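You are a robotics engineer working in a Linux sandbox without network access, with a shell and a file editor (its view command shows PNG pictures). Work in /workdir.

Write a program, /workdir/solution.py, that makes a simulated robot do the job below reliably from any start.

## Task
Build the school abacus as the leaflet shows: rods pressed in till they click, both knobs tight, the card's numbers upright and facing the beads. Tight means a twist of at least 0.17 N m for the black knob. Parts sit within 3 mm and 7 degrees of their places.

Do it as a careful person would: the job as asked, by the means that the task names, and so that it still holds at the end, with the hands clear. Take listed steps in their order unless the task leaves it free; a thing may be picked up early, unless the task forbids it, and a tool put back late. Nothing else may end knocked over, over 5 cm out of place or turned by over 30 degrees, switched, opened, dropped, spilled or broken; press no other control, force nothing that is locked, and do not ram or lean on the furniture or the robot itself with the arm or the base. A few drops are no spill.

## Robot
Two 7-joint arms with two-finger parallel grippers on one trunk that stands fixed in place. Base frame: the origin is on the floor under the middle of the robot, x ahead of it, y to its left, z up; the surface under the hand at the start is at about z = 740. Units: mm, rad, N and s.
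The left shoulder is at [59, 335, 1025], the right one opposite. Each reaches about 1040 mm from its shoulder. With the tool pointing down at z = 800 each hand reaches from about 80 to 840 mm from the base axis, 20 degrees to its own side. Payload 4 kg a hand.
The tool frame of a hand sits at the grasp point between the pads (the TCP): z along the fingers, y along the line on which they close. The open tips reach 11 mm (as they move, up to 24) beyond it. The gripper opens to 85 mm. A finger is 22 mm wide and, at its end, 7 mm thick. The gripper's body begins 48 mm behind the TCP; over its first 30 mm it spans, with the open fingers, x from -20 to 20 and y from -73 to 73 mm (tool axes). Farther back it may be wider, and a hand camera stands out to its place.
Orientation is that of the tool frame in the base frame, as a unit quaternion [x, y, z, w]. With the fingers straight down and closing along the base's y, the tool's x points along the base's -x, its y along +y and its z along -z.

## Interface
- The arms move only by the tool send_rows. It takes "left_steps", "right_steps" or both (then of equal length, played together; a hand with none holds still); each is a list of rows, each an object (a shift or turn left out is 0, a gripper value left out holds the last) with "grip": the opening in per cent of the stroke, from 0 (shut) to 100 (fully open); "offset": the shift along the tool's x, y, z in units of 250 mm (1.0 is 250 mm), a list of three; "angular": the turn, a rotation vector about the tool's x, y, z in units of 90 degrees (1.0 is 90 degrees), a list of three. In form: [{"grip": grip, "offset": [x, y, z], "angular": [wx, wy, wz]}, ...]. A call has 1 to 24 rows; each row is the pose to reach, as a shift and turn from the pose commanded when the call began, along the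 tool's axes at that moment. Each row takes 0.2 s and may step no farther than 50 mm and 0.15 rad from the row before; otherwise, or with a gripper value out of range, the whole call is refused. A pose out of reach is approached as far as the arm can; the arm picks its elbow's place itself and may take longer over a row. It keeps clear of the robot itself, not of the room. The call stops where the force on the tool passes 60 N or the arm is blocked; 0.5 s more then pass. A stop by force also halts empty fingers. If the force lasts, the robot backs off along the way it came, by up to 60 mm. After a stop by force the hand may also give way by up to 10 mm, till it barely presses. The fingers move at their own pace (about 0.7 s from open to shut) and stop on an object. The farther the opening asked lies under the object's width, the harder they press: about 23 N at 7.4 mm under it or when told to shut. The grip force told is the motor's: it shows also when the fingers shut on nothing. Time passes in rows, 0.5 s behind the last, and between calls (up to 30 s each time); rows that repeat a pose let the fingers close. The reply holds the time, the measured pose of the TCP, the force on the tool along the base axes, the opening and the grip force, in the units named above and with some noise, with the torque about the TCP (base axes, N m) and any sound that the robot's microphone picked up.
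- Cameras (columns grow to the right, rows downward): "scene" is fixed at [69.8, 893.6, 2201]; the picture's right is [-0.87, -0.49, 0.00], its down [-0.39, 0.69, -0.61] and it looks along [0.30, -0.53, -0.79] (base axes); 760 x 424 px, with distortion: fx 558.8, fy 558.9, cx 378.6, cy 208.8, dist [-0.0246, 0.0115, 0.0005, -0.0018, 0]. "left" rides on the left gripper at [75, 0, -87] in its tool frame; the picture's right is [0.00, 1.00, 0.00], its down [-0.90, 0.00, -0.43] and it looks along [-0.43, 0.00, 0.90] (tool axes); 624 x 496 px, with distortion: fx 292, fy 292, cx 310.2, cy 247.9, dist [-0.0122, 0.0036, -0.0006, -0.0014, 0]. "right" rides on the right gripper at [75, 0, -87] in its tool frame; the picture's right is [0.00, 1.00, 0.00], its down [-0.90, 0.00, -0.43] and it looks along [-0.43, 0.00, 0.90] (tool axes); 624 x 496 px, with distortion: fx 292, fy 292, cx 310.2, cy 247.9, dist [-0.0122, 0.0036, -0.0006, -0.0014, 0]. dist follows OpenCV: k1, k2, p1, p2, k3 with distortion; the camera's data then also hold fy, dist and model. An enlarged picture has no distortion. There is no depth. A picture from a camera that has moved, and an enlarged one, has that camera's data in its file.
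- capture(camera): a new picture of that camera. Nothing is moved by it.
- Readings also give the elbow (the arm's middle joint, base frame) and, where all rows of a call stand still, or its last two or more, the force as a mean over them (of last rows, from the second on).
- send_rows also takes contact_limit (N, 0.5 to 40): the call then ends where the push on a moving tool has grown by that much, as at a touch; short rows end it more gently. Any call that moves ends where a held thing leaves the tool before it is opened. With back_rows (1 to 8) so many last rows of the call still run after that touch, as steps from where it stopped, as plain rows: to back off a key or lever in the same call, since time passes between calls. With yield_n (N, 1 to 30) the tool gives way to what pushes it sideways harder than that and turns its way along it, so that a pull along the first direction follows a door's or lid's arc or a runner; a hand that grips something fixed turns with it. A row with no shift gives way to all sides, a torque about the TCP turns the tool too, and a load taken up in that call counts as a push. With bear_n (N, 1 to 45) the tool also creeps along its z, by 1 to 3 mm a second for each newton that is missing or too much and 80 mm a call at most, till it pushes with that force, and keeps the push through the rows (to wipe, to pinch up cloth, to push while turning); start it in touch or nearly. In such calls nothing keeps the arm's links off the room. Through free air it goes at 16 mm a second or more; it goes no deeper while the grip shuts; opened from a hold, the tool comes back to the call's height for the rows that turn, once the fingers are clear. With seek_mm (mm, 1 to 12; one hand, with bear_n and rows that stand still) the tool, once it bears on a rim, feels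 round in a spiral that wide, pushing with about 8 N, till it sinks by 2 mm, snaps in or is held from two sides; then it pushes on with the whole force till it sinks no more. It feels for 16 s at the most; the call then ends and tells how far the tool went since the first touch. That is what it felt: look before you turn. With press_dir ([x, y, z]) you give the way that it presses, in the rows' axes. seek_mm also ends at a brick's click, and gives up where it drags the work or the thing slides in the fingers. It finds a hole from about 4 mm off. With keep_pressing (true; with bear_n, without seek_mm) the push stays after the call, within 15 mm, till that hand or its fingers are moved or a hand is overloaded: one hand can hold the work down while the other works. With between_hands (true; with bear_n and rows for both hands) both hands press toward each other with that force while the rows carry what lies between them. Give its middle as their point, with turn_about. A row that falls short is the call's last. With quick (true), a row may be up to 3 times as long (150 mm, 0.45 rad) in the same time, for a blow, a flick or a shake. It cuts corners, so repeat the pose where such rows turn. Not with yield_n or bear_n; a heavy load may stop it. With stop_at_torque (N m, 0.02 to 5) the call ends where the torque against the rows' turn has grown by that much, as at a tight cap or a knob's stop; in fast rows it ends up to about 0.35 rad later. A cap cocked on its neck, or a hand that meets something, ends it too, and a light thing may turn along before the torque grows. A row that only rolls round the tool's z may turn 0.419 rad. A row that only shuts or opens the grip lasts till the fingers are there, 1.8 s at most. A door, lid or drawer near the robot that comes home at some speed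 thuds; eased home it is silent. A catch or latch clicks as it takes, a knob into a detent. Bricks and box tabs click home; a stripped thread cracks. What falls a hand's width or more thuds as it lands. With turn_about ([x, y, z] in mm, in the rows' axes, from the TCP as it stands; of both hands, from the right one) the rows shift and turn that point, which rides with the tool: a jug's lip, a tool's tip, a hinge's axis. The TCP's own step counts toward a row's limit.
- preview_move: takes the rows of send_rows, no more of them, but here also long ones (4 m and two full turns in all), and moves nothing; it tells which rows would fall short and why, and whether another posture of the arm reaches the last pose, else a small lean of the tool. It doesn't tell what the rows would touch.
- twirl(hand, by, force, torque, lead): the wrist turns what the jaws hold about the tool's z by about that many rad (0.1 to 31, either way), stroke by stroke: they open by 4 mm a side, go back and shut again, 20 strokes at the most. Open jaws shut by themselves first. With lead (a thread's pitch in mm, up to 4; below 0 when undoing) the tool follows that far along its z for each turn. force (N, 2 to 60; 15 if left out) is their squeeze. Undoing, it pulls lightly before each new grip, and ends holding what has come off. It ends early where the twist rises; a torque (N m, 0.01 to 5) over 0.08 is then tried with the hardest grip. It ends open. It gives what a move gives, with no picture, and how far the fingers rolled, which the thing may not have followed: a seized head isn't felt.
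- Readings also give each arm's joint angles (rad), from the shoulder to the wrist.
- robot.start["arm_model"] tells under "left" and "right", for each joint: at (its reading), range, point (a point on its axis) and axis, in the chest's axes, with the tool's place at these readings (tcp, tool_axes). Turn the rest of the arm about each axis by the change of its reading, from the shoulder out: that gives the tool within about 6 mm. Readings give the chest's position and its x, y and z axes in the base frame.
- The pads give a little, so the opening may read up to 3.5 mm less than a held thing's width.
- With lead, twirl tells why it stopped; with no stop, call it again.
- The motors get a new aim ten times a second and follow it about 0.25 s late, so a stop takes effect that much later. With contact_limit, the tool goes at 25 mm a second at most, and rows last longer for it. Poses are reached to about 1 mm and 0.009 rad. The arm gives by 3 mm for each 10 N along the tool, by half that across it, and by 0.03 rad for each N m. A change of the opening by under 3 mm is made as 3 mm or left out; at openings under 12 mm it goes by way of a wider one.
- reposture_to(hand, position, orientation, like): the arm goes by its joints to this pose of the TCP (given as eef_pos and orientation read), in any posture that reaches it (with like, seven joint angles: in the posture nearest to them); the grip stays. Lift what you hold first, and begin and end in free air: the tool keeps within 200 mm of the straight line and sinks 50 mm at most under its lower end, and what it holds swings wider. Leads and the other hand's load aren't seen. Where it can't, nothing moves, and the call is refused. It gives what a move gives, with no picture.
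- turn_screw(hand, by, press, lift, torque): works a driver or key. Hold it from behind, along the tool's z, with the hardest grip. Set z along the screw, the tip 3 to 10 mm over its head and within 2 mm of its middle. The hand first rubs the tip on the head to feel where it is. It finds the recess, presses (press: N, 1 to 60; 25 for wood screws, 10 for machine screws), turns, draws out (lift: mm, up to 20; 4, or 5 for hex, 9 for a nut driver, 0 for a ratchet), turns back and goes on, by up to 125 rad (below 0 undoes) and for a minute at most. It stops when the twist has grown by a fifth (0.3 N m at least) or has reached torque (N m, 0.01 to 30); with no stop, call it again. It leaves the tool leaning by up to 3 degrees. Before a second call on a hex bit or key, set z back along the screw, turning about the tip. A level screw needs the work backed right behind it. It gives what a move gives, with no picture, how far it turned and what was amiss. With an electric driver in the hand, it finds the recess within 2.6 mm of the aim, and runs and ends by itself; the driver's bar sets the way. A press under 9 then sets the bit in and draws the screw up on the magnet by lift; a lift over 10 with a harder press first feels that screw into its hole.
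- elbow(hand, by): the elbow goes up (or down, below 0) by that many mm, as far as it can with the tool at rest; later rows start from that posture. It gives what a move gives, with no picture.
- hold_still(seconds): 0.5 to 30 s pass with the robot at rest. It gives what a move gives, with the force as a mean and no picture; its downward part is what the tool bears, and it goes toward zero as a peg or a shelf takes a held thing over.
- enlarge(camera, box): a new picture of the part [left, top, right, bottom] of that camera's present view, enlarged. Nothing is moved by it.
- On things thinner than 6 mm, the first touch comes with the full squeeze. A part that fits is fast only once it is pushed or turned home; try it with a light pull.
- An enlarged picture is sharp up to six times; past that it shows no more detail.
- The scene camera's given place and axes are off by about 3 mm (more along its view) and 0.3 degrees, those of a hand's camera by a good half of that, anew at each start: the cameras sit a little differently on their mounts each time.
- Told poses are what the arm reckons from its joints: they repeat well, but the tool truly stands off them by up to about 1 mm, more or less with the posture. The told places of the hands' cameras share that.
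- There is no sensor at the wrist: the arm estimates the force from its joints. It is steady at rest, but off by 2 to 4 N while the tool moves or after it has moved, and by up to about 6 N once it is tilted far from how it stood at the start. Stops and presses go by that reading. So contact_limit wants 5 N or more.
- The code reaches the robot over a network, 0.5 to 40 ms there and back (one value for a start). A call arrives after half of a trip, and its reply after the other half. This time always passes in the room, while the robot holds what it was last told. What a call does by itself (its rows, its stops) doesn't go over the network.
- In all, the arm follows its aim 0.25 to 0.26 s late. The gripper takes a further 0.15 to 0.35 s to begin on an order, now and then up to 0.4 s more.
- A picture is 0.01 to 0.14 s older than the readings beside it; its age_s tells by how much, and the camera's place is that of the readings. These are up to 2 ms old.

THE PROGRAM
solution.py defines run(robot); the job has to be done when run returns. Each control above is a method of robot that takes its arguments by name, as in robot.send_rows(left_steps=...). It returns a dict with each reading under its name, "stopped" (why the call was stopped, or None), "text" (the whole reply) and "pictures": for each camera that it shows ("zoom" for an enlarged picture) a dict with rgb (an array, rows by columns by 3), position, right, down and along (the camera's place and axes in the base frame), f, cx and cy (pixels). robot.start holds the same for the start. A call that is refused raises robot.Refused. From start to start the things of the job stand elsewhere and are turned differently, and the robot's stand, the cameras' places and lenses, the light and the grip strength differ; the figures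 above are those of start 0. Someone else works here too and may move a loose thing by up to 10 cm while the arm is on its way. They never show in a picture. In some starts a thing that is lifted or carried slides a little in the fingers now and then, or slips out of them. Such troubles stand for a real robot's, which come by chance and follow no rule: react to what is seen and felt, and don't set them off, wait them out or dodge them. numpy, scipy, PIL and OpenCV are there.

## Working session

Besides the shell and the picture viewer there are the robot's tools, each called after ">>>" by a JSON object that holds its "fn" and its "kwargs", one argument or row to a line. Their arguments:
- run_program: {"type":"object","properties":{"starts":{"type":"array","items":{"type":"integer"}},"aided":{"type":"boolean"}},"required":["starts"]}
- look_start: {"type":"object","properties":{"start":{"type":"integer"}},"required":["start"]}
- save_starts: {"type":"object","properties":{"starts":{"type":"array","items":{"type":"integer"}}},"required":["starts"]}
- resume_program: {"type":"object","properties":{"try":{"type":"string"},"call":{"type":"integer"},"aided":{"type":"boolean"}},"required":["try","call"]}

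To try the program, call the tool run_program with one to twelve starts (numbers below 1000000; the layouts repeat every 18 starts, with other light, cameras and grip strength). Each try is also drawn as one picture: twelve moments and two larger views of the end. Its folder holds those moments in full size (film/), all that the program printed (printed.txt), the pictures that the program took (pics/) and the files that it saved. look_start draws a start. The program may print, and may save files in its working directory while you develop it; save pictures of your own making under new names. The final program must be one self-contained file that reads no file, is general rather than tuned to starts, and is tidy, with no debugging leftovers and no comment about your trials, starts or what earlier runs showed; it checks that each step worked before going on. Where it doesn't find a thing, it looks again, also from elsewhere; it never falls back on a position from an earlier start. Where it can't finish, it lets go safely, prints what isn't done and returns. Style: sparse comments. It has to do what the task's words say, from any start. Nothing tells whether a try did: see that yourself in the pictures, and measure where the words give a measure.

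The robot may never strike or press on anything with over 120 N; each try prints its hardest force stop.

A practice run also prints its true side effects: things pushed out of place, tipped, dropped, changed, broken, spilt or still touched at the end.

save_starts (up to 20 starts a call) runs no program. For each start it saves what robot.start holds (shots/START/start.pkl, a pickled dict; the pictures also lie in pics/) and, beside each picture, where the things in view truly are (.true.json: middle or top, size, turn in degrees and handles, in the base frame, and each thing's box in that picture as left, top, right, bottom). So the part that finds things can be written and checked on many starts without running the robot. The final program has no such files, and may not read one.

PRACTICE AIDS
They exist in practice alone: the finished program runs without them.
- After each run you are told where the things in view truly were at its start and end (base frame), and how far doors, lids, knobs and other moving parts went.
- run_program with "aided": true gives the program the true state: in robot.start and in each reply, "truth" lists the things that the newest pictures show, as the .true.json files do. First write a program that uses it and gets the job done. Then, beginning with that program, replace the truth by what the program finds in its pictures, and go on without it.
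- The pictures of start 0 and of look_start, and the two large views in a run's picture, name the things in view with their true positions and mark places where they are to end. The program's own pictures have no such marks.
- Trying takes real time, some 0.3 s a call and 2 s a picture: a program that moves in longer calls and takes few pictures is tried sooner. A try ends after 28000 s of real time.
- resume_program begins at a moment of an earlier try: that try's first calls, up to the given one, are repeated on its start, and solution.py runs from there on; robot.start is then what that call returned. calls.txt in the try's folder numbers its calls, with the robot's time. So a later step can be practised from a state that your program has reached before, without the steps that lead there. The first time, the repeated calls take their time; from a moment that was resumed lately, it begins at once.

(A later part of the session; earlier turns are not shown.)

```bash
cd /workdir && cat src/f_job.py
```

```text
# load: points on the part, in the tool's frame; home: where it came from, and socket: how deep it stood in there.
Held = namedtuple("Held", "grasp load home socket")


def spiral(pitch, reach, stretch=1.0):
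    """Offsets on a honeycomb, the nearest first; stretch favours the first axis."""
    points = pitch * np.array([(a + b / 2, b * 0.866) for a in range(-9, 10) for b in range(-9, 10)])
    far = np.linalg.norm(points / (stretch, 1), axis=1)
    return points[np.argsort(far, kind="stable")][:np.count_nonzero(far <= reach)]


def grips(arm, width):
    return max(0.7, width - 4.5) < arm.gap < width + 1.5


class Hands(Planner):
    """Taking, carrying and setting in."""

    def __init__(self, robot):
        super().__init__(robot)
        self.held = None
        self.drag_first = False

    def attempt(self, what, step, *args):
        for _ in range(8):
            try:
                return step(*args)
            except (Trouble, self.robot.Refused) as trouble:
                print(f"{what}: {trouble}")
                self.put_back()
                self.oriented.clear()
                self.surveyed = False
        raise Trouble(f"{what} did not come off")

    def ready(self, plan):
        """Have the arm that is to do the work find the base."""
        arm = plan.grasp.arm
        self.use(arm)
        if arm not in self.oriented:
            self.orient(arm)
        return arm

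    def take(self, grasp, outline, lift, socket=0.0):
        """Grip a part from the pose over it and lift it; outline: points on the part."""
        arm = grasp.arm
        if not arm.move(grasp.pose, pace=6, contact_limit=6) and arm.lower(grasp.pose.p[2]) > grasp.pose.p[2] + 2.5:
            arm.shunned.append(grasp.pose)
            arm.rise(lift)
            raise Missed("something is in the fingers' way")
        arm.grip(0)
        if not grips(arm, grasp.width):
            arm.shunned += [grasp.pose] * (arm.gap > 0.7)
            arm.grip(grasp.gap)
            arm.rise(lift)
            raise Missed("the grip missed")
        self.held = Held(grasp, (outline - arm.aim.p) @ arm.aim_axes, arm.aim, socket)
        self.left.heard = self.right.heard = ""
        arm.rise(lift, pace=10)
        self.check_grip()

    def check_grip(self):
        grasp = self.held.grasp
        if grasp.arm.gap < 0.7:
            raise Dropped("the part has slipped out of the fingers")
        if not grips(grasp.arm, grasp.width):
            self.held = self.held._replace(grasp=grasp._replace(width=grasp.arm.gap + 1))
            raise Trouble("the part has turned in the fingers")

    def carry(self, goal, slide=0.0):
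        """To slide over the goal: a long part gets that much room under it, as far as the arm reaches.

        Any other part is carried low, for it would roll far if it fell from high up.
        """
        arm, load, low = self.held.grasp.arm, self.held.load, not slide
        while slide and math.inf in [arm.strain(shifted(pose, (slide + 5) * UP)) for pose in (arm.aim, goal)]:
            slide = max(0, slide - 10)
        load = np.concatenate([load, load - slide * arm.aim_axes[2]])
        try:
            self.travel(arm, shifted(goal, slide * UP), load=load, pace=35.0, low=low)
        finally:
            arm.shunned += [self.held.grasp.pose] * arm.fell_short
            self.check_grip()

    def feel_in(self, rim, depth, offsets, enough=None):
        """Lower the held part into its seat; where it lands on the rim, lift it and try next to that place."""
        arm, enough = self.held.grasp.arm, enough or max(depth - 3, depth / 2)
        start, axes = arm.aim, tool_axes(arm.aim.yaw, 0.0)[:, :2]

        def sinks_in(offset):
            arm.move(start._replace(p=start.p + axes @ offset + (arm.aim.p[2] - start.p[2]) * UP))
            level = arm.lower(rim - depth - 3)
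            self.check_grip()
            return level < rim - enough or "snap" in arm.heard

        if sinks_in(offsets[0]):
            return
        # The part may have slid in the fingers, so the rim's height is felt for beside the seat.
        first = arm.p[2]
        arm.rise(depth + 3)
        if sinks_in((0, 6)):
            return
        rim = arm.p[2]
        for offset in offsets[0 if first < rim - enough else 1:]:
            arm.rise(3 + max(0, rim - arm.p[2]))
            if sinks_in(offset):
                return
        raise Trouble("the part does not go in")

    def push_home(self):
        """Press the held rod on till it clicks; the fingers keep it from leaning in its hole."""
        arm = self.held.grasp.arm
        start, room = arm.aim, self.relief().room(arm.aim, hand_points(6), 2) - 1
        for depth, force in ((10, 12), (22, 25)):
            if "snap" not in arm.heard:
                arm.move(shifted(start, -np.clip(room, 0, depth) * UP), pace=1.5, contact_limit=force)

    def set_in(self, plan, offsets, slide, press=False, enough=None):
        """Carry the held part to its seat and leave it there; False if it fell from the fingers before that."""
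        try:
            self.carry(shifted(plan.above, 12 * UP), slide)
            self.feel_in(plan.above.p[2], plan.sink, offsets, enough)
        except Dropped as trouble:
            print(trouble)
            self.release(plan.grasp.gap)
            self.surveyed = False
            return False
        if press:
            self.push_home()
        self.release(plan.grasp.width + 11)
        return True

    def release(self, gap):
        arm, self.held = self.held.grasp.arm, None
        arm.grip(gap)

    def put_back(self):
        """Return what the hand still holds to where it came from, or else set it down where the hand is."""
        if self.held is None:
            return
        grasp, _, home, socket = self.held
        try:
            self.check_grip()
            self.carry(shifted(home, (socket + 15) * UP), SLIDE if socket else 0.0)
            if socket:
                self.feel_in(home.p[2] + socket, socket, spiral(1.5, 5.0))
            else:
                grasp.arm.lower(home.p[2])
        except (Trouble, self.robot.Refused):
            if grasp.arm.gap > 0.7:
                grasp.arm.lower(home.p[2] - socket, pace=4)
        self.release(grasp.gap)
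        grasp.arm.rise(30)

    def feel_height(self, p):
        """How far over the point p the shut fingers come down on something."""
        self.ready(self.plan_touch(p))
        _, grasp, touch, _ = self.plan_touch(p)
        arm = grasp.arm
        self.travel(arm, shifted(touch, 22 * UP), gap=0)
        arm.lower(touch.p[2] + 7)
        height = arm.lower(touch.p[2] - 6, pace=1.2) - touch.p[2]
        arm.rise(20)
        return height

    def pick(self, thing, grasp):
        """Take a bead or knob, if it still lies where it was seen."""
        arm = grasp.arm
        self.travel(arm, shifted(grasp.pose, 35 * UP), gap=grasp.gap)
        seen, score = track(arm.look(thing.p + 26 * circle(8)), thing)
        if score < 0.15 or np.linalg.norm(seen - thing.p) > 4:
            raise Trouble("the part is no longer where it was")
        self.take(grasp, thing.p + box_points(*[(-14, 14)] * 3, 7), 25)
        self.forget(thing)

    def fetch(self, kind, direct):
        """Take up a bead or knob so that it can go straight to its place; the plan for that."""
        def outlook(thing):
            floor = min(self.relief(thing.p, thing).height(thing.p), self.kit.origin[2] + TRAY_W)
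            plan = direct(Thing(kind, vec(*thing.p[:2], floor + extent(kind, 1.0)), UP))
            return (plan.cost, plan.grasp.arm, thing) if plan else (50, self.nearer(thing.p), thing)

        thing = None
        for _ in range(10):
            _, arm, thing = min(map(outlook, [thing] if thing else self.known(kind)), key=lambda option: option[0])
            thing = self.inspect(arm, thing)
            if thing is None:
                continue
            neighbours = [other for other in self.loose[:-1] if np.linalg.norm(other.p - thing.p) < 65]
            plan = direct(thing) if thing.axis[2] > LEVEL else None
            if plan is None:
                neighbours = [other if other.axis is not None else self.inspect(arm, other) for other in neighbours]
                plan = direct(thing) if thing.axis[2] > LEVEL else None
            if plan is not None:
                self.ready(plan)
                plan = direct(thing) or plan
                self.pick(thing, plan.grasp)
                return plan
            thing = self.relay(thing, direct) or self.make_room(thing, neighbours, direct)
        raise Trouble("no such part could be taken")

    def make_room(self, thing, neighbours, onward):
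        """Clear a neighbour away, or else get the thing out of its narrow place, by a drag and by feel in turn."""
        if any(other and self.relay(other, lambda after: True) for other in neighbours):
            return
        ways = [lambda: self.drag(thing), lambda: self.relay(thing, onward, BY_FEEL)]
        self.drag_first = not self.drag_first
        if not any(way() for way in (ways if self.drag_first else reversed(ways))):
            raise Trouble("there is no room to take the part")

    def drag(self, thing):
        """Slide a thing toward the open under the shut fingers; None if there is no way to."""
        plan = self.plan_drag(thing)
        if plan is None:
            return None
        arm, start = plan.grasp.arm, plan.grasp.pose
        shift = plan.above.p - start.p
        self.travel(arm, shifted(start, 15 * UP), gap=0)
        arm.lower(start.p[2] - 5)
        arm.rise(-2.5)
        arm.move(shifted(arm.aim, shift), pace=2.5, contact_limit=15)
        arm.rise(25, pace=8)
        self.forget(thing)
        self.loose.append(Thing(thing.kind, thing.p + shift, None))
        return self.loose[-1]

    def relay(self, thing, onward, margins=ROOMY):
        """Lay a thing down at a better place; None if there is no way to."""
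        plan = self.plan_relay(thing, onward, margins)
        if plan is None:
            return None
        self.pick(thing, plan.grasp)
        self.loose.append(Thing(thing.kind, self.lay_down(plan, 42), None))
        return self.loose[-1]

    def lay_down(self, plan, gap):
        """Leave the held part on the tray; where it was let go."""
        arm = plan.grasp.arm
        self.carry(plan.above)
        arm.lower(plan.above.p[2] - plan.sink, pace=4)
        self.check_grip()
        place = arm.p + arm.axes @ plan.grasp.hold
        self.release(gap)
        arm.rise(25, pace=10)
        return place


class Job(Hands):
    """The steps of the leaflet."""

    def __init__(self, robot):
        super().__init__(robot)
        self.holder = None
        self.clicked = set()
        self.last_plan = None

    def set_up(self):
        self.look_for_kit()
        for arm in (self.right, self.left):
            self.calibrate(arm)
        self.tray_yaw = (self.left.kit.yaw + self.right.kit.yaw) / 2
        self.survey_table()

    def stand_rod(self, colour):
        astray = len(self.rods) + len(self.spare_rods) < len(COLUMNS)
        rod = self.find_rod() if astray else None
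        plan = self.take_spare_rod(colour) if rod is None else self.take_lying_rod(rod, colour)
        if self.set_in(plan, spiral(1.1, 2.3, 1.5), SLIDE, press=True):
            plan.grasp.arm.rise(65)
        elif self.feel_height(self.kit.at(0, COLUMNS[colour], ROD_W)) < -4:
            raise Trouble("the rod is not in its hole")
        if any("snap" in arm.heard for arm in self.arms):
            self.clicked.add(colour)
        self.rods.add(colour)
        self.spare_rods = HOLDER_HOLES[:4 - len(self.rods)]
        self.oriented.clear()

    def take_spare_rod(self, colour):
        def plan_of():
            holder = self.holder or Kit(self.kit.at(HOLDER), self.kit.yaw)
            return self.plan_carry(Kit(holder.at(0.7, hole, 32), holder.yaw),
                                   Kit(self.kit.at(0, COLUMNS[colour], 58), self.kit.yaw), 13, 0, 26, 6, via)

        # The way leads behind the post, not over the narrow gap in front of the base.
        via = self.kit.at(45, -150, 70)
        self.spare_rods = HOLDER_HOLES[:4 - len(self.rods)]
        hole = self.spare_rods[-1]
        arm = self.ready(plan_of())
        if self.holder is None:
            spots = self.kit.at(box_points((-22, 22), (-92, 92), (1, 2), 200) + HOLDER)
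            self.holder = self.search(arm, spots, lambda view: find_holder(view, self.kit), "the rods' holder",
                                      near=220, tilt=2 * DEG)
        plan = plan_of()
        self.travel(plan.grasp.arm, shifted(plan.grasp.pose, 65 * UP), gap=plan.grasp.gap)
        try:
            self.take(plan.grasp, self.holder.at(box_points((-4, 4), (hole - 4, hole + 4), (-26, 66), 8)), 34, 26)
        except Missed:
            self.spare_rods = self.spare_rods[:-1]
            raise
        if plan.grasp.arm.effort(plan.above._replace(p=via), SLIDE + 30) < 3:
            self.carry(plan.above._replace(p=via), SLIDE)
        return plan

    def take_lying_rod(self, rod, colour):
        """Take up a rod that has fallen, after laying it at a better place if need be."""
        for _ in range(3):
            direct = self.plan_rod(rod, colour)
            if direct is not None:
                self.ready(direct)
            plan = (self.plan_rod(rod, colour) or direct) if direct else self.plan_rod_relay(rod, colour)
            if plan is None:
                break
            arm = plan.grasp.arm
            self.travel(arm, shifted(plan.grasp.pose, 30 * UP), gap=plan.grasp.gap)
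            self.take(plan.grasp, rod.p + np.outer(np.linspace(-50, 50, 21), rod.axis) - 3 * UP, 25)
            if direct is not None:
                return plan
            rod = self.inspect_rod(Thing("rod", self.lay_down(plan, 26), heading(plan.above.yaw)))
            if rod is None:
                break
        raise Trouble("the fallen rod cannot be taken up")

    def press_rod(self, colour):
        """With a fingertip, unless it has clicked in the grip."""
        if colour in self.clicked:
            return
        self.ready(self.plan_touch(self.kit.at(0, COLUMNS[colour], ROD_W)))
        _, grasp, touch, _ = self.plan_touch(self.kit.at(0, COLUMNS[colour], ROD_W))
        arm, above = grasp.arm, shifted(touch, 7 * UP)
        self.travel(arm, above, gap=0)
        arm.heard = ""
        for force in (20, 40):
            # The arm gives like a spring.
            arm.move(shifted(touch, -(4 + 0.75 * force) * UP), pace=2.5, contact_limit=force)
            arm.move(above)
            if "snap" in arm.heard:
                self.clicked.add(colour)
                return
        raise Trouble("the rod has not clicked")

    def count(self, colour, arm):
        spots = np.concatenate([self.kit.at(0, COLUMNS[colour], 14 * k) + 22 * circle(8) for k in (1, BEADS[colour])])
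        # Seen from the back, the label behind the stack would pass for one more bead.
        sides = [heading(self.kit.yaw + turn * DEG) for turn in (180, 150, 210, 125, 235)]
        poses, counts = [], []
        # So might a loose bead behind it, hence a second look where there are more than expected.
        while not counts or len(counts) < 2 and counts[0] > self.stacks[colour]:
            view = self.look_at(arm, spots, near=160, tilt=36 * DEG, sides=sides, unlike=poses)
            counts.append(count_beads(view, self.kit, colour))
            poses.append(arm.aim)
        self.stacks[colour] = min(counts)

    def thread_bead(self, colour, count):
        if not self.surveyed:
            self.count(colour, self.nearer(self.kit.at(0, COLUMNS[colour], 0)))
        if self.stacks[colour] >= count:
            return
        plan = self.fetch(colour, self.plan_bead)
        arm = plan.grasp.arm
        self.carry(shifted(plan.above, 13 * UP))
        self.feel_in(plan.above.p[2], 14, spiral(2.0, 3.0, 1.5))
        arm.lower(plan.above.p[2] - plan.sink, pace=4)
        self.release(36)
        self.stacks[colour] += 1
        arm.move(shifted(plan.above, 10 * UP), pace=25)
        self.count(colour, arm)
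        if self.stacks[colour] < count:
            raise Trouble("the bead is not on its rod")

    def fit_rail(self):
        if not self.rail_on:
            self.set_rail_on()
        height = self.feel_height(self.kit.at(0, 0, RAIL_W))
        self.rail_on = height > -4
        if not -4 < height < 2.5:
            raise Trouble("the rail does not lie on its posts")

    def set_rail_on(self):
        def plan_of():
            return self.plan_carry(Kit(rail.at(0, 0, -5), rail.yaw),
                                   Kit(self.kit.at(0, 0, STUD_W + 5), self.kit.yaw), 20, 14, 40, 22)

        rail = Kit(self.kit.at(RAIL_REST), self.kit.yaw)
        self.oriented.clear()
        arm = self.ready(plan_of())
        spots, frame = (rail.at(box_points((-u, u), (-v, v), (1, 2), 300)) for u, v in ((16, 134), (45, 145)))
        rail = self.search(arm, spots, lambda view: find_rail(view, rail), "the rail", frame=frame, near=200,
                           tilt=8 * DEG)
        plan = plan_of()
        self.travel(plan.grasp.arm, shifted(plan.grasp.pose, 30 * UP), gap=plan.grasp.gap)
        self.take(plan.grasp, rail.at(box_points((-11, 11), (-132, 132), (-10, 0), 8)), 20)
        self.set_in(plan, spiral(1.5, 3.0, 1.3), 15)
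        self.rail_on = True
        plan.grasp.arm.rise(30)

    def screw_knob(self, v):
        if v not in self.knobs:
            self.oriented.clear()
            plan = self.fetch("knob", lambda thing: self.plan_knob(thing, v))
            self.carry(shifted(plan.above, 12 * UP))
            # The stud enters so little that the rim's height always has to be felt.
            self.feel_in(plan.above.p[2] - 4, plan.sink, spiral(1.2, 2.6, 1.3))
            self.last_plan, self.held = plan._replace(above=plan.grasp.arm.aim), None
            self.knobs.add(v)
        self.tighten(self.last_plan)
        height = self.feel_height(self.kit.at(0, v, KNOB_W))
        if height < -4:
            self.knobs.remove(v)
        if not -4 < height < 2.5:
            raise Trouble("the knob is not down on the rail")

    def tighten(self, plan):
        arm, pose = plan.grasp.arm, plan.above
        if np.linalg.norm(arm.aim.p - pose.p) > 1:
            self.travel(arm, shifted(pose, 30 * UP), gap=40)
            arm.move(pose, pace=4, contact_limit=6)
            arm.twirl(-6)
        for _ in range(7):
            # The wrist's estimate of the twist is coarse, hence the wide margin.
            tight = arm.twirl(31, force=15, torque=2.7 * TIGHT) > 2 * TIGHT
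            if tight or arm.gap < 20:
                break
            arm.move(Pose(vec(*pose.p[:2], max(arm.aim.p[2], pose.p[2] - 7)), arm.aim.yaw, 0.0))
        there = arm.gap > 20
        arm.rise(30, gap=45)
        if there and not tight:
            raise Trouble("the knob does not come tight")

    def look_at_card(self, arm, foot):
        """The middle of the card's row of numbers in the kit's frame, and the row's slope."""
        near = Kit(self.kit.at(foot) + FIELDS_W * UP, self.kit.yaw)
        spots = near.at(box_points((-18, -16), (-100, 100), (-18, 18), 300))
        middle, slope = self.search(arm, spots, lambda view: find_card(view, near), "the card", near=170,
                                    tilt=25 * DEG, sides=[-heading(near.yaw)])
        return *self.kit.local(middle), slope

    def plan_card(self, fields):
        source = Kit(vec(*fields[:2], self.kit.origin[2] + TRAY_W + 107), self.kit.yaw)
        return self.plan_carry(source, Kit(self.kit.at(SLOT_U, 0, 107), self.kit.yaw), -SLOT_W, 0, 34, 3)

    def insert_card(self):
        if self.card != "fitted":
            self.set_card_in()
        arm, pose, slide = self.last_plan.grasp.arm, shifted(self.last_plan.above, 10 * UP), 0.0
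        for _ in range(10):
            self.steady_card(arm, pose, slide)
            try:
                u, v, w, slope = self.look_at_card(arm, (SLOT_U, 0, SLOT_W))
            except Trouble:
                self.card = "at rest"
                raise
            # A card that slopes rests with one end on the slot's end.
            slide = -(v + FIELDS_W * slope) if abs(slope) > 0.04 else 0.0
            if abs(u + 1.5 - SLOT_U) > 4:
                pose = shifted(pose, math.copysign(0.5, SLOT_U - u) * heading(self.kit.yaw))
            elif not slide:
                break
        if abs(v) > 3.5 or abs(w - FIELDS_W - SLOT_W) > 3:
            raise Trouble("the card is not down in its slot")

    def set_card_in(self):
        self.oriented.clear()
        arm = self.ready(self.plan_card(self.kit.at(CARD_REST)))
        u, v, *_ = self.look_at_card(arm, CARD_REST)
        # The card leans in its stand, and comes upright in the grip.
        middle = self.kit.at(np.clip(CARD_REST[0], u + 1.5 - CARD_LEAN, u + 1.5 + CARD_LEAN), v, TRAY_W)
        self.last_plan = plan = self.plan_card(middle)
        self.travel(plan.grasp.arm, shifted(plan.grasp.pose, 60 * UP), gap=plan.grasp.gap)
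        self.take(plan.grasp, Kit(middle, self.kit.yaw).at(box_points((-3, 3), (-95, 95), (0, 125), 8)), 24, 16)
        self.card = "in hand"
        try:
            self.set_in(plan, spiral(1.2, 3.0), SLIDE, enough=3)
            self.card = "fitted"
        finally:
            self.card = "at rest" if self.card == "in hand" else self.card

    def steady_card(self, arm, pose, slide):
        """The card has play in its slot: slide it along by so much, and bring it upright between loose fingers."""
        if np.linalg.norm((arm.p - pose.p)[:2]) > 5:
            self.travel(arm, shifted(pose, 35 * UP), gap=38)
        arm.move(pose, pace=8)
        if slide:
            arm.grip(0)
            arm.move(shifted(pose, self.kit.axes @ (0, slide, 1.5)), pace=2, contact_limit=6)
            arm.grip(14)
        arm.grip(5.5)
        arm.rise(0, dwell=6)
        arm.rise(30, pace=4)


def run(robot):
    job = Job(robot)
    steps = [("finding the kit", job.set_up)]
    steps += [(f"standing the {colour} column's rod", job.stand_rod, colour) for colour in COLUMNS]
    steps += [(f"pressing in the {colour} column's rod", job.press_rod, colour) for colour in reversed(COLUMNS)]
    steps += [(f"threading {colour} bead {k + 1}", job.thread_bead, colour, k + 1)
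              for colour, count in BEADS.items() for k in range(count)]
    steps += [("fitting the top rail", job.fit_rail)]
    steps += [(f"tightening the {side} knob", job.screw_knob, v) for side, v in zip(("right", "left"), POSTS)]
    steps += [("standing the card in its slot", job.insert_card)]
    try:
        while steps:
            job.attempt(*steps[0])
            steps.pop(0)
    except (Trouble, robot.Refused):
        print("Not done: " + "; ".join(step[0] for step in steps))
    for arm in job.arms if job.kit else ():
        try:
            job.park(arm)
        except (Trouble, robot.Refused):
            print(f"The {arm.side} hand is not back at rest")
```

```bash
cd /workdir && cat src/a_motion.py src/c_room.py
```

```text
"""Builds the school abacus in the leaflet's order: rods, beads, top rail, knobs, number card."""
import math
import re
from collections import namedtuple
from functools import lru_cache
from itertools import product

import cv2
import numpy as np
from scipy.ndimage import maximum_filter1d
from scipy.optimize import least_squares
from scipy.spatial.transform import Rotation

UP = np.array([0.0, 0.0, 1.0])
DEG = math.pi / 180

# Robot
WRIST_BACK, REACH = 309.5, 712.0
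STROKE = 85.0
CLEAR_OF_FINGERS = 0.12

# yaw: the bearing of the camera's side of the tool; lean > 0 tips the fingers toward that side.
Pose = namedtuple("Pose", "p yaw lean")


class Trouble(Exception):
    """A step did not come off."""


class Missed(Trouble):
    """The fingers did not find the part."""


class Dropped(Trouble):
    """The part has left the fingers."""


def vec(*values):
    return np.array(values, float)


def unit(v):
    return v / np.linalg.norm(v, axis=-1, keepdims=True)


def wrap(angle):
    return (angle + math.pi) % math.tau - math.pi


def heading(yaw):
    return vec(math.cos(yaw), math.sin(yaw), 0)


def circle(count):
    angles = np.arange(count) * math.tau / count
    return np.column_stack([np.cos(angles), np.sin(angles), np.zeros(count)])


def tool_axes(yaw, lean):
    ahead = heading(yaw)
    x = math.cos(lean) * ahead + math.sin(lean) * UP
    z = math.sin(lean) * ahead - math.cos(lean) * UP
    return np.column_stack([x, np.cross(z, x), z])


def shifted(pose, shift):
    return pose._replace(p=pose.p + shift)


def holding(p, yaw, lean, hold):
    """The pose at which the point hold of the tool lies at p."""
    return Pose(p - tool_axes(yaw, lean) @ hold, yaw, lean)


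def between(first, last, step, turn):
    angle = math.hypot(last.yaw - first.yaw, last.lean - first.lean)
    count = max(1, math.ceil(max(np.linalg.norm(last.p - first.p) / step, angle / turn)))
    return [Pose(*(a + (b - a) * k / count for a, b in zip(first, last))) for k in range(count + 1)]


def tip_reach(gap):
    return float(np.interp(gap, [0, 20, 28, 35, 45, 60, 85], [24, 24, 23.6, 22.8, 21.5, 18.6, 11]))


class Arm:
    """One arm; it keeps track of the commanded pose, from which all rows count."""

    def __init__(self, robot, side):
        self.robot, self.side = robot, side
        self.sign = 1 if side == "left" else -1
        chest = np.array(robot.start["chest position"])
        self.shoulder = chest + robot.start["arm_model"][side]["point"][1]
        self.heard = ""
        self.kit = None
        self.shunned = []
        self.read(robot.start)
        self.resync()
        picture = robot.start["pictures"][side]
        self.white = white_of(picture)
        self.eye_turn, self.eye_shift = np.eye(3), np.zeros(3)
        self.lens = View(picture, self.white)
        self.eye_at, self.eye_axes = (self.lens.eye - self.p) @ self.axes, self.lens.axes @ self.axes

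    def read(self, reply):
        self.reply = reply
        self.p = np.array(reply[self.side + "_eef_pos"], float)
        self.axes = Rotation.from_quat(reply[self.side + "_orientation"]).as_matrix()
        self.force = np.array(reply[self.side + "_contact_force"], float)
        self.gap = reply[self.side + "_finger_gap"]
        self.joints = reply[self.side + "_joint angles"]
        self.fell_short = "out of reach" in reply["text"]
        self.heard += "".join(s for s in reply["text"].splitlines() if s.startswith("heard"))
        return reply

    def resync(self):
        y, z = self.axes[:, 1], self.axes[:, 2]
        yaw = math.atan2(y[0], -y[1])
        # The last joint tells which way round the wrist is wound.
        wound = self.bearing(self.p) - self.sign * self.joints[6]
        self.aim = Pose(self.p.copy(), wound + wrap(yaw - wound), math.atan2(z @ heading(yaw), -z[2]))
        self.aim_axes = self.axes.copy()
        self.samples = 1

    def bearing(self, p):
        return math.atan2(p[1] - self.shoulder[1], p[0] - self.shoulder[0])

    def strain(self, pose, slack=False):
        """How awkward a pose is for the arm; infinite where it is out of reach."""
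        fingers = tool_axes(pose.yaw, pose.lean)[:, 2]
        bearing = self.bearing(pose.p)
        stretch = np.linalg.norm(pose.p - WRIST_BACK * fingers - self.shoulder)
        inward = -self.sign * (pose.yaw - bearing) / DEG
        outward = fingers @ heading(bearing)
        folded = np.interp(stretch, [450, 600, REACH], [0.75, 0.55, 0.25])
        if not (250 < stretch < REACH + 8 * slack and -125 - 10 * slack < inward < 178 + 15 * slack
                and outward > -folded - 0.08 * slack):
            return math.inf
        failures = sum(abs(pose.yaw - other.yaw) + 3 * abs(pose.lean - other.lean) < 0.45
                       and np.linalg.norm(pose.p - other.p) < 50 for other in self.shunned)
        return (max(0, stretch - 670) / 30 + max(0, abs(inward - 20) - 90) / 40
                + 3 * max(0, -outward - 0.15) + 4 * max(0, outward - 0.55) + 5 * failures)

    def effort(self, pose, lift):
        """The strain of working at a pose and of rising from it."""
        return max(self.strain(pose), self.strain(shifted(pose, lift * UP)))

    def pixels(self, points, pose):
        """Where the points would lie in the picture from a pose, and whether they would all show."""
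        sights = ((np.atleast_2d(points) - pose.p) @ tool_axes(pose.yaw, pose.lean) - self.eye_at) @ self.eye_axes.T
        flat = sights[:, :2] / np.maximum(sights[:, 2:], 1.0)
        shown = (np.abs(flat[:, 0]) < 0.95) & (flat[:, 1] > -0.75) & (flat[:, 1] < CLEAR_OF_FINGERS)
        return flat * self.lens.f + self.lens.K[:2, 2], bool(shown.all())

    def look(self, points=None):
        """A picture from the hand, enlarged to the points."""
        if points is None:
            picture = self.robot.capture(camera=self.side)["pictures"][self.side]
        else:
            pixels, _ = self.pixels(points, self.aim)
            size = vec(self.lens.width, self.lens.height)
            low, high = pixels.min(axis=0), pixels.max(axis=0)
            half = size * np.clip(((high - low) / size).max(), 1 / 6, 1) / 2
            middle = np.clip((low + high) / 2, half, size - half)
            box = [int(round(x)) for x in (*(middle - half), *(middle + half))]
            picture = self.robot.enlarge(camera=self.side, box=box)["pictures"]["zoom"]
        return View(picture, self.white, self.eye_turn, self.eye_shift)

    def row(self, pose, gap=None):
        turn = Rotation.from_matrix(self.aim_axes.T @ tool_axes(pose.yaw, pose.lean)).as_rotvec()
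        row = {"offset": (self.aim_axes.T @ (pose.p - self.aim.p) / 250).tolist(),
               "angular": (turn / (90 * DEG)).tolist()}
        if gap is not None:
            row["grip"] = float(np.clip(100 * gap / STROKE, 0, 100))
        return row

    def move(self, *goals, pace=40.0, gap=None, dwell=0, **options):
        """Go through the goals on straight lines; False if the arm was stopped or fell short."""
        path, last = [], self.aim
        for goal in goals:
            path += between(last, goal, pace, 0.125)[1:]
            if goal is not goals[-1]:
                path.append(goal)
            last = goal
        path += [last] * dwell
        while path:
            part, path, begin = path[:24], path[24:], self.aim
            rows = [self.row(pose, gap) for pose in part]
            reply = self.read(self.robot.send_rows(**{self.side + "_steps": rows}, **options))
            if reply["stopped"] or self.fell_short:
                self.resync()
                return False
            self.aim, self.aim_axes = part[-1], tool_axes(part[-1].yaw, part[-1].lean)
            if np.linalg.norm(self.force) < 5 and np.linalg.norm(self.aim.p - begin.p) > 3:
                self.trim()
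        return True

    def trim(self):
        """In free air the measured pose scatters round the commanded one."""
        self.samples = 1 if np.linalg.norm(self.p - self.aim.p) > 2.5 else min(self.samples + 1, 8)
        turn = Rotation.from_matrix(self.axes @ self.aim_axes.T).as_rotvec()
        self.aim = shifted(self.aim, (self.p - self.aim.p) / self.samples)
        self.aim_axes = Rotation.from_rotvec(turn / self.samples).as_matrix() @ self.aim_axes

    def grip(self, gap):
        rows = [{"grip": float(np.clip(100 * gap / STROKE, 0, 100))}]
        self.read(self.robot.send_rows(**{self.side + "_steps": rows}))

    def rise(self, by, **options):
        return self.move(shifted(self.aim, by * UP), **options)

    def lower(self, z, pace=2.0):
        """Sink gently to the height z or till a touch that repeats; the height reached."""
        for _ in range(12):
            before = self.p[2]
            if self.move(shifted(self.aim, (z - self.aim.p[2]) * UP), pace=pace, contact_limit=6) \
                    or before - self.p[2] < 1.0 or "left the tool" in self.reply["text"]:
                break
            pace = 1.2
        return self.p[2]

    def twirl(self, by, **options):
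        """Turn a knob on its thread; the twist that stopped it, or 0."""
        reply = self.read(self.robot.twirl(hand=self.side, by=by, lead=math.copysign(PITCH, by), **options))
        self.resync()
        if "twist at the wrist rose" in reply["text"]:
            return options.get("torque", 0.0)
        slip = re.search(r"at about ([\d.]+) N m", reply["text"])
        return float(slip[1]) if slip else 0.0

    def tangled(self):
        return self.joints[1] < -0.45 or self.joints[5] < 0

    def reposture(self, p):
        """By the joints to p, with the elbow up and the wrist unwound; False if there is no such way."""
        bearing = self.bearing(p)
        orientation = Rotation.from_matrix(tool_axes(bearing, 0.0)).as_quat()
        try:
            self.read(self.robot.reposture_to(hand=self.side, position=p.tolist(), orientation=orientation.tolist(),
                                              like=[-self.sign * bearing, 0.4, 0, 1.5, 0, 1.2, 0]))
        except self.robot.Refused:
            return False
        self.resync()
        return True


def box_points(x, y, z, step):
    grid = np.stack(np.meshgrid(*(np.linspace(a, b, math.ceil((b - a) / step) + 1) for a, b in (x, y, z))), axis=-1)
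    grid = grid.reshape(-1, 3)
    return grid[((grid == grid.min(axis=0)) | (grid == grid.max(axis=0))).any(axis=1)]


@lru_cache(maxsize=None)
def hand_points(*gaps):
    """The hand's skin in the tool's frame, with the fingers at each of these openings."""
    half = [box_points((-21, 21), (0, 48), (-100, -47), 7),
            box_points((-12, 12), (48, 72), (-100, -62), 7),
            box_points((-56, -30), (0, 21), (-126, -79), 7),
            box_points((30, 104), (0, 24), (-168, -81), 7)]
    ring = np.linspace(-90, 90, 21) * DEG
    half += [np.column_stack([46 * np.sin(ring), 46 * np.cos(ring), np.full(21, z)]) for z in range(-250, -90, 15)]
    for gap in gaps:
        inner, tip = gap / 2, tip_reach(gap)
        half += [box_points((-11, 11), (inner, inner + 7.5), (tip - 8, tip), 3),
                 box_points((-11, 11), (inner, inner + 13.5), (tip - 42, tip - 6.5), 4),
                 box_points((-14, 14), (inner + 6, inner + 33), (tip - 60, tip - 41), 5),
                 box_points((-20, 20), (inner, inner + 22), (-50, tip - 58), 5)]
        half += [box_points((-9, 9), (y - 8, y), (z - 4, z), 5)
                 for y, z in np.linspace((inner + 33, tip - 44), (70, -62), 8)]
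    half = np.concatenate(half)
    return np.concatenate([half, half * (1, -1, 1)])


class Relief:
    """The height of everything on the table, on a millimetre grid in the kit's frame."""
    LOW, SIZE = vec(-320, -700), (760, 1400)

    def __init__(self, kit, blocks, discs, open_to):
        self.kit, self.grown = kit, {}
        # Behind the tray stands the leaflet, leaning back.
        behind = np.clip(np.arange(self.SIZE[0]) + self.LOW[0] - open_to, 0, 130)
        self.top = np.repeat((TABLE_W + 2.1 * behind)[:, None], self.SIZE[1], axis=1).astype(np.float32)
        shapes = [(np.array(list(product(u, v)))[[0, 1, 3, 2]], w) for u, v, w in blocks]
        shapes += [(vec(u, v) + radius * circle(16)[:, :2], w) for u, v, radius, w in discs]
        for outline, w in sorted(shapes, key=lambda shape: shape[1]):
            cv2.fillConvexPoly(self.top, np.round((outline - self.LOW)[:, ::-1]).astype(np.int32), float(w))

    def height(self, points, margin=0):
        if margin not in self.grown:
            self.grown[margin] = (cv2.dilate if margin > 0 else cv2.erode)(self.top, disc(abs(margin)))
        cells = np.round(self.kit.local(points)[..., :2] - self.LOW).astype(int)
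        cells = np.clip(cells, 0, np.array(self.SIZE) - 1)
        return self.kit.origin[2] + self.grown[margin][cells[..., 0], cells[..., 1]]

    def floors(self, p):
        """The heights on which a part near p may lie."""
        around = self.height(p + 7 * circle(12)) - self.kit.origin[2]
        return [self.kit.origin[2] + w for w in FLOORS if (np.abs(around - w) < 0.01).any()]

    def room(self, pose, skin, margin):
        """How far the hand could sink from a pose, keeping that margin at its sides."""
        points = pose.p + skin @ tool_axes(pose.yaw, pose.lean).T
        return float((points[:, 2] - self.height(points, margin)).min())

    def sees(self, eye, points, margin=1):
        """The share of the points that nothing hides."""
        steps = np.arange(4.0, 200.0, 2.0)[:, None, None]
        lines = points + steps * unit(eye - points)
        return float((lines[..., 2] > self.height(lines, margin)).all(axis=0).mean())
```

```bash
cd /workdir && cat tr.py exp_notch.py trace.py; ls runs | tail -20
```

```text
import sys,re
d=sys.argv[1]; a=int(sys.argv[2]) if len(sys.argv)>2 else 0; b=int(sys.argv[3]) if len(sys.argv)>3 else 99999
pat=sys.argv[4] if len(sys.argv)>4 else '.'
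import glob
f=sorted(glob.glob(f'runs/*{d}*/trace.txt'))[-1]
for l in open(f):
    if not re.match(r'\s*\d+ ',l): continue
    n=int(l.split()[0])
    l=re.sub(r"(left|right) joints allow a turn about the tool's z of: \[.*?\]( \| )?",'',l.rstrip())
    l=re.sub(r"stopped in row \d+ \(\w+ hand\): the force on the tool changed by as much.*",'',l)
    if re.search(r'! send_rows\s*$',l) or not a<=n<=b or not re.search(pat,l): continue
    print(re.sub(r' +',' ',l)[:330])

def run(robot):
    job=Job(robot); job.attempt('kit',job.set_up)
    rng=np.random.default_rng(int(abs(job.kit.origin[0]*1e5))%99991)
    for c in COLUMNS: job.attempt('rod',job.stand_rod,c)
    for c in COLUMNS: job.attempt('press',job.press_rod,c)
    c=['yellow','green','blue'][int(rng.integers(3))]; order=list(COLUMNS)
    def where(kind):
        for e in _LOG[n0:]:
            for t in e['truth'] or []:
                q=job.kit.local(np.array(t['centre'],float))
                if t['name']==kind+' bead' and np.hypot(q[0],q[1]-COLUMNS[kind])>6 and abs(q[0])<60: return '%s t%s'%(q.round(),t['tilt'])
    for o in order[:order.index(c)+1]:
        for k in range(BEADS[o]-(o==c)): job.attempt('bead',job.thread_bead,o,k+1)
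    plan=job.attempt('fetch',job.fetch,c,job.plan_bead)
    for n in range(6):
        arm=plan.grasp.arm; side=rng.choice([-1,1]); v=rng.choice([95,48,0,-48][:order.index(c)+1])+rng.uniform(-2,2)
        spot=job.kit.at(side*27,v,7); relief=job.relief(); skin=hand_points(28,34)
        poses=[holding(spot+UP,yaw,plan.above.lean,plan.grasp.hold) for yaw in job.all_yaws()]
        poses=[p for p in poses if arm.effort(p,60)<3]
        pose=max(poses,key=lambda p:relief.room(p,skin,3)+0.2*relief.room(p,skin,6)-0.01*arm.effort(p,60)); lack=max(0,1-relief.room(pose,skin,3))
        job.carry(shifted(pose,(lack+10)*UP)); arm.lower(pose.p[2]+lack); job.release(34); arm.rise(40)
        yaw=min((job.kit.yaw+k*math.pi for k in (-1,0,1)),key=lambda y:abs(y-job.kit.yaw))
        push=holding(job.kit.at(side*(27+14+11+4),v,4),yaw,0,vec(0,0,24))
        if arm.effort(push,40)<math.inf:
            job.travel(arm,shifted(push,25*UP),gap=0); arm.lower(push.p[2]); arm.move(shifted(push,job.kit.axes@vec(-side*17.5,0,0)),pace=2,contact_limit=6); arm.move(push,pace=5); arm.rise(40)
        n0=len(_LOG); _w('DROP',n,c,side,round(v)); t0=_S['t']; job.oriented.clear(); job.surveyed=False
        job.count(c,job.nearer(job.kit.at(0,COLUMNS[c],0)))
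        if job.stacks[c]>=BEADS[c]: print('drop',n,c,'counted as on its rod:',where(c)); break
        try: plan=job.attempt('recover',job.fetch,c,job.plan_bead); print('drop',n,c,where(c),'ok %.0f s'%(_S['t']-t0))
        except Trouble: print('drop',n,c,where(c),'FAILED at call',_S['n']); break


# ---- dev tracer
import time as _t, pickle as _pk
_T=open('trace.txt','w'); _LOG=[]; _J=[]; _S=dict(n=0,t=0,pic=None,truth=None,job=None,depth=0)
def _w(*a): print('%4d %5.0f'%(_S['n'],_S['t']),' '*_S['depth'],*a,file=_T,flush=True)
def _loc(p):
    k=_S['job'].kit
    return '(%.1f %.1f %.1f)'%tuple(k.local(np.array(p,float)) if k else p)
def _f(x):
    if isinstance(x,Thing): return '%s%s%s'%(x.kind,_loc(x.p),'' if x.axis is None else ' t%.0f/%.0f'%(math.acos(np.clip(x.axis[2],-1,1))/DEG,math.atan2(x.axis[1],x.axis[0])/DEG))
    if isinstance(x,Pose): return '%s y%.0f l%.0f'%(_loc(x.p),x.yaw/DEG,x.lean/DEG)
    if isinstance(x,Kit): return 'K%s %.2f'%(_loc(x.origin),x.yaw/DEG)
    if isinstance(x,Arm): return x.side[0]
    if isinstance(x,Grasp): return 'G[%s c%.1f %s hold%s gap%s]'%(x.arm.side[0],x.cost,_f(x.pose),np.round(x.hold,1),x.gap)
    if isinstance(x,Plan): return 'P[c%.1f %s above %s sink %s]'%(x.cost,_f(x.grasp),_f(x.above),x.sink and round(x.sink))
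    if isinstance(x,(float,np.floating)): return '%.2f'%x
    if isinstance(x,(str,int)) or x is None: return str(x)
    if isinstance(x,tuple): return ' '.join(map(_f,x))
    if isinstance(x,View): return 'pic%s'%x.no
    return '.'
class _Robot:
    def __init__(s,r): s._r=r; s.start=r.start; s.Refused=r.Refused
    def __getattr__(s,name):
        def call(**k):
            _S['n']+=1
            try: r=getattr(s._r,name)(**k)
            except s.Refused as e: _w('REFUSED',name,e); raise
            _S['t']=r.get('time_s',_S['t'])
            for sd in ('left','right'):
                j=r.get(sd+'_joint angles')
                if j and j!=_S.get(sd):
                    _J.append((_S['n'],sd,j,r[sd+'_eef_pos'],r[sd+'_orientation']))
                    if j[5]<0.25 and (_S.get(sd) or [0]*5+[1])[5]>=0.25: _w('WRIST',sd,np.round(j,2),_loc(r[sd+'_eef_pos']))
                    _S[sd]=j
            extra=[l for l in r['text'].split('\n') if l and not l.startswith(('left_','right_','chest','time_s')) and 'joints allow' not in l]
            if r.get('pictures'):
                _S['truth']=r.get('truth')
            elif extra and not (len(extra)==1 and 'changed by as much as was asked' in extra[0]): _w('  !',name,' | '.join(extra)[:420])
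            return r
        return call
_vi=View.__init__
def _view(s,picture,white,*a):
    _vi(s,picture,white,*a); s.no=_S['n']; s.truth=_S['truth']
    _LOG.append(dict(no=s.no,white=white,eye=a,kit=_S['job'] and _S['job'].kit and tuple(_S['job'].kit),truth=s.truth,
        picture=dict(picture,rgb=cv2.imencode('.jpg',picture['rgb'],[1,97,cv2.IMWRITE_JPEG_SAMPLING_FACTOR,cv2.IMWRITE_JPEG_SAMPLING_FACTOR_444])[1]),
        arms=_S['job'] and {a.side:(a.p,a.axes,a.gap) for a in _S['job'].arms},notes=[]))
View.__init__=_view
def _note(view,*a):
    for e in _LOG[::-1]:
        if e['no']==view.no: e['notes'].append(a); return
def _plain(x): return [_plain(y) for y in x] if isinstance(x,(tuple,list)) else x if isinstance(x,(np.ndarray,str,float,int,type(None))) else None
def _wrapf(name):
    f=globals()[name]
    def g(*a,**k):
        r=f(*a,**k); views=[v for x in a for v in (x if isinstance(x,list) else [x]) if isinstance(v,View)]
        for v in views: _note(v,name,_plain(a),_plain(r))
        ex=''
        t=r[0] if isinstance(r,tuple) and isinstance(r[0],Thing) else r
        if name=='track': ex='d=%s'%np.round(r[0]-a[1].p,1)
        if isinstance(t,Thing) and views[-1].truth:
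            T=[x for x in views[-1].truth if t.kind in x['name']]
            if T: x=min(T,key=lambda x:np.linalg.norm(t.p-x['centre'])); ex+=' err=%s t%s'%(np.round(t.p-x['centre'],1),x['tilt'])
        _w(name,'pic%d'%views[0].no,'->',_f(r),ex); return r
    globals()[name]=g
def _wrapm(cls,name,post=None,pre=True):
    f=getattr(cls,name)
    def g(s,*a,**k):
        n0=_S['n']
        if pre: _w(name,*map(_f,a))
        _S['depth']+=pre
        try: r=f(s,*a,**k)
        except Exception as e: _w('XX',name,repr(e)); raise
        finally: _S['depth']-=pre
        if post and not (name=='survey_table' and _S['n']==n0): _w(name,'=',post(s,r,*a))
        return r
    setattr(cls,name,g)
for _n in ('fit_rod','fit_thing','track','find_holder','find_rail','find_card','count_beads'): _wrapf(_n)
for _n in ('attempt','take','carry','put_back','survey','untangle','inspect','drag'): _wrapm(Job,_n)
_wrapm(Job,'feel_in',lambda s,r,*a:_loc(s.held.grasp.arm.p))
_wrapm(Job,'feel_height',lambda s,r,*a:_f(r),False)
_wrapm(Job,'orient',lambda s,r,arm,*a:'%s %s %.2f'%(arm.side,s.kit.origin.round(2),s.kit.yaw/DEG),False)
_wrapm(Job,'calibrate',lambda s,r,arm:'%s %s %s %.2f'%(arm.side,arm.eye_shift.round(1),s.kit.origin.round(2),s.kit.yaw/DEG),False)
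_wrapm(Job,'survey_table',lambda s,r:' '.join(map(_f,s.loose)),False)
for _n in ('plan_relay','plan_rod_relay','find_rod','plan_drag'): _wrapm(Job,_n,lambda s,r,*a:_f(r),False)
_sr=spot_rods
def spot_rods(view,kit):
    r=_sr(view,kit); _w('spot_rods','pic%d'%view.no,*map(_f,r)); return r
_wrapm(Arm,'lower',lambda s,r,z,*a:'%s z%.1f (asked %.1f) F%s gap%.1f'%(_loc(s.p),r,z,s.force,s.gap),False)
_wrapm(Arm,'grip',lambda s,r,g:'%s -> %.1f at %s F%s'%(g,s.gap,_loc(s.p),s.force),False)
_ji=Job.__init__
def _job(s,robot): _ji(s,robot); _S['job']=s
Job.__init__=_job
_run=run
def run(robot):
    t0=_t.time()
    try: _run(_Robot(robot))
    finally:
        _pk.dump(_LOG,open('log.pkl','wb')); _pk.dump(_J,open('joints.pkl','wb')); print('real',round(_t.time()-t0),'sim',_S['t'],'calls',_S['n'])
045_start134
045_start135
045_start136
045_start137
045_start138
045_start139
045_start140
045_start141
045_start142
045_start143
046_start136
046_start138
047_start136
047_start138
048_start132
048_start133
048_start134
048_start136
048_start138
048_start143
```

```bash
cd /workdir && python3 tr.py 048_start136 395 440; echo ------; python3 tr.py 048_start143 190 225
```

```text
 395 745 lower = (-56.4 47.3 27.4) z801.3 (asked 801.9) F[-1.5 1.9 -0.1] gap0.0
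 398 750 DROP 2 blue -1 47
 400 752 count_beads pic400 -> 1
 400 752 attempt recover . blue .
 400 752 survey -160 200
 402 756 survey 60 200
 404 758 survey 60 -200
 407 764 survey -160 -200
 409 766 survey_table = blue(-15.7 44.6 6.7) knob(2.0 -182.0 -20.0) knob(-156.0 -354.0 -20.0)
 409 766 inspect l blue(-15.7 44.6 6.7)
 414 775 fit_thing pic412 -> blue(-14.2 47.8 7.0) t0/0 err=[ 0.3 -0.2 -0.1] t0
 414 775 plan_relay = None
 414 775 drag blue(-14.2 47.8 7.0) t0/0
 414 775 plan_drag = P[c4.1 G[l c0.0 (-25.7 51.1 38.0) y-15 l0 hold[10. 0. 24.] gap0] above (-44.2 58.8 38.0) y-15 l0 sink 0]
 417 789 lower = (-25.5 51.3 36.5) z810.4 (asked 806.9) F[-0.5 1.5 0.2] gap0.0
 419 792 ! send_rows stops so far: 1, the hardest at 60 N | stopped in row 9 (left hand): the force on the tool passed its limit at 60 N (the readings are from after the stop); the commanded pose is now the measured one
 420 793 ! send_rows stops so far: 1, the hardest at 60 N
 420 793 inspect l blue(-32.7 55.4 7.0)
 421 795 ! send_rows stops so far: 1, the hardest at 60 N
 423 797 ! send_rows stops so far: 1, the hardest at 60 N
 424 797 fit_thing pic422 -> blue(-27.2 55.2 7.0) t0/0 err=[ 0.3 0.3 -0.1] t0
 425 801 ! send_rows stops so far: 1, the hardest at 60 N
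 426 801 orient = left [552.12 89.22 773.87] -0.07
 427 804 ! send_rows stops so far: 1, the hardest at 60 N
 428 804 track pic428 -> . 0.39 d=[-0.2 0.1 0. ]
 428 804 take G[l c2.2 (-29.9 55.0 25.3) y-0 l0 hold[ 3. 0. 18.3] gap36] . 25
 429 806 ! send_rows stops so far: 1, the hardest at 60 N
 430 807 ! send_rows stops so far: 1, the hardest at 60 N
 430 807 grip = 0 -> 25.7 at (-30.4 54.5 24.9) F[-0.3 0. 1.3]
 431 808 ! send_rows stops so far: 1, the hardest at 60 N
 431 808 carry (-30.0 -47.1 49.6) y-0 l0
 432 811 ! send_rows stops so far: 1, the hardest at 60 N
 433 813 ! send_rows stops so far: 1, the hardest at 60 N
 433 813 lower = (-30.9 -47.1 38.8) z812.7 (asked 813.5) F[-1.7 -0.7 -0.6] gap25.7
 434 814 ! send_rows stops so far: 1, the hardest at 60 N
 434 814 grip = 34 -> 34.7 at (-30.9 -47.0 38.9) F[-1.8 -0.6 -0.4]
 435 815 ! send_rows stops so far: 1, the hardest at 60 N
 436 816 ! send_rows stops so far: 1, the hardest at 60 N
 437 820 ! send_rows stops so far: 1, the hardest at 60 N
 437 820 lower = (-56.2 -47.1 27.5) z801.4 (asked 801.9) F[-0.2 0.9 1. ] gap0.0
 438 822 ! send_rows stops so far: 1, the hardest at 60 N
 439 823 ! send_rows stops so far: 1, the hardest at 60 N
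 440 824 ! send_rows stops so far: 1, the hardest at 60 N
 440 824 DROP 3 blue -1 -47
------
 190 325 count_beads pic190 -> 1
 190 325 attempt recover . yellow .
 190 325 survey -160 200
 192 327 survey 60 200
 194 329 survey 60 -200
 197 335 survey -160 -200
 199 337 survey_table = green(-59.0 279.7 -19.6) green(-150.8 399.7 -19.6) green(-60.8 407.7 -19.6) blue(67.1 357.6 -19.6) blue(51.0 187.6 -19.6) green(195.0 249.4 -19.6) knob(58.0 -286.0 -20.0) yellow(26.2 100.1 7.0) knob(-118.0 -382.0 -20.0)
 199 337 inspect l yellow(26.2 100.1 7.0)
 204 348 fit_thing pic202 -> yellow(13.8 97.3 7.0) t0/0 err=[-0. 0.3 0.3] t180
 204 348 plan_relay = None
 204 348 drag yellow(13.8 97.3 7.0) t0/0
 204 348 plan_drag = P[c2.6 G[l c0.0 (25.3 95.4 38.0) y-15 l0 hold[-10. 0. 24.] gap0] above (43.8 103.1 38.0) y-15 l0 sink 0]
 207 360 lower = (25.5 95.5 37.4) z811.7 (asked 807.3) F[ 0.4 -2. 2.6] gap0.0
 209 363 ! send_rows stops so far: 1, the hardest at 60 N | stopped in row 8 (left hand): the force on the tool passed its limit at 60 N (the readings are from after the stop); the commanded pose is now the measured one
 210 364 ! send_rows stops so far: 1, the hardest at 60 N
 210 364 inspect l yellow(32.3 104.9 7.0)
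 211 368 ! send_rows stops so far: 1, the hardest at 60 N
 213 370 ! send_rows stops so far: 1, the hardest at 60 N
 214 370 fit_thing pic212 -> None
 214 370 survey -160 200
 215 371 ! send_rows stops so far: 1, the hardest at 60 N
 216 371 inspect l yellow(18.0 162.0 -20.0)
 217 375 ! send_rows stops so far: 1, the hardest at 60 N
 219 376 ! send_rows stops so far: 1, the hardest at 60 N
 220 376 fit_thing pic218 -> yellow(16.4 162.8 -15.0) t0/0 err=[-0.1 -0.1 0.3] t180
 220 376 inspect l blue(50.0 186.0 -20.0)
 221 379 ! send_rows stops so far: 1, the hardest at 60 N
 223 381 ! send_rows stops so far: 1, the hardest at 60 N
 224 381 fit_thing pic222 -> blue(48.8 185.2 -15.0) t0/0 err=[0.4 0.1 0.3] t0
 225 385 ! send_rows stops so far: 1, the hardest at 60 N
```

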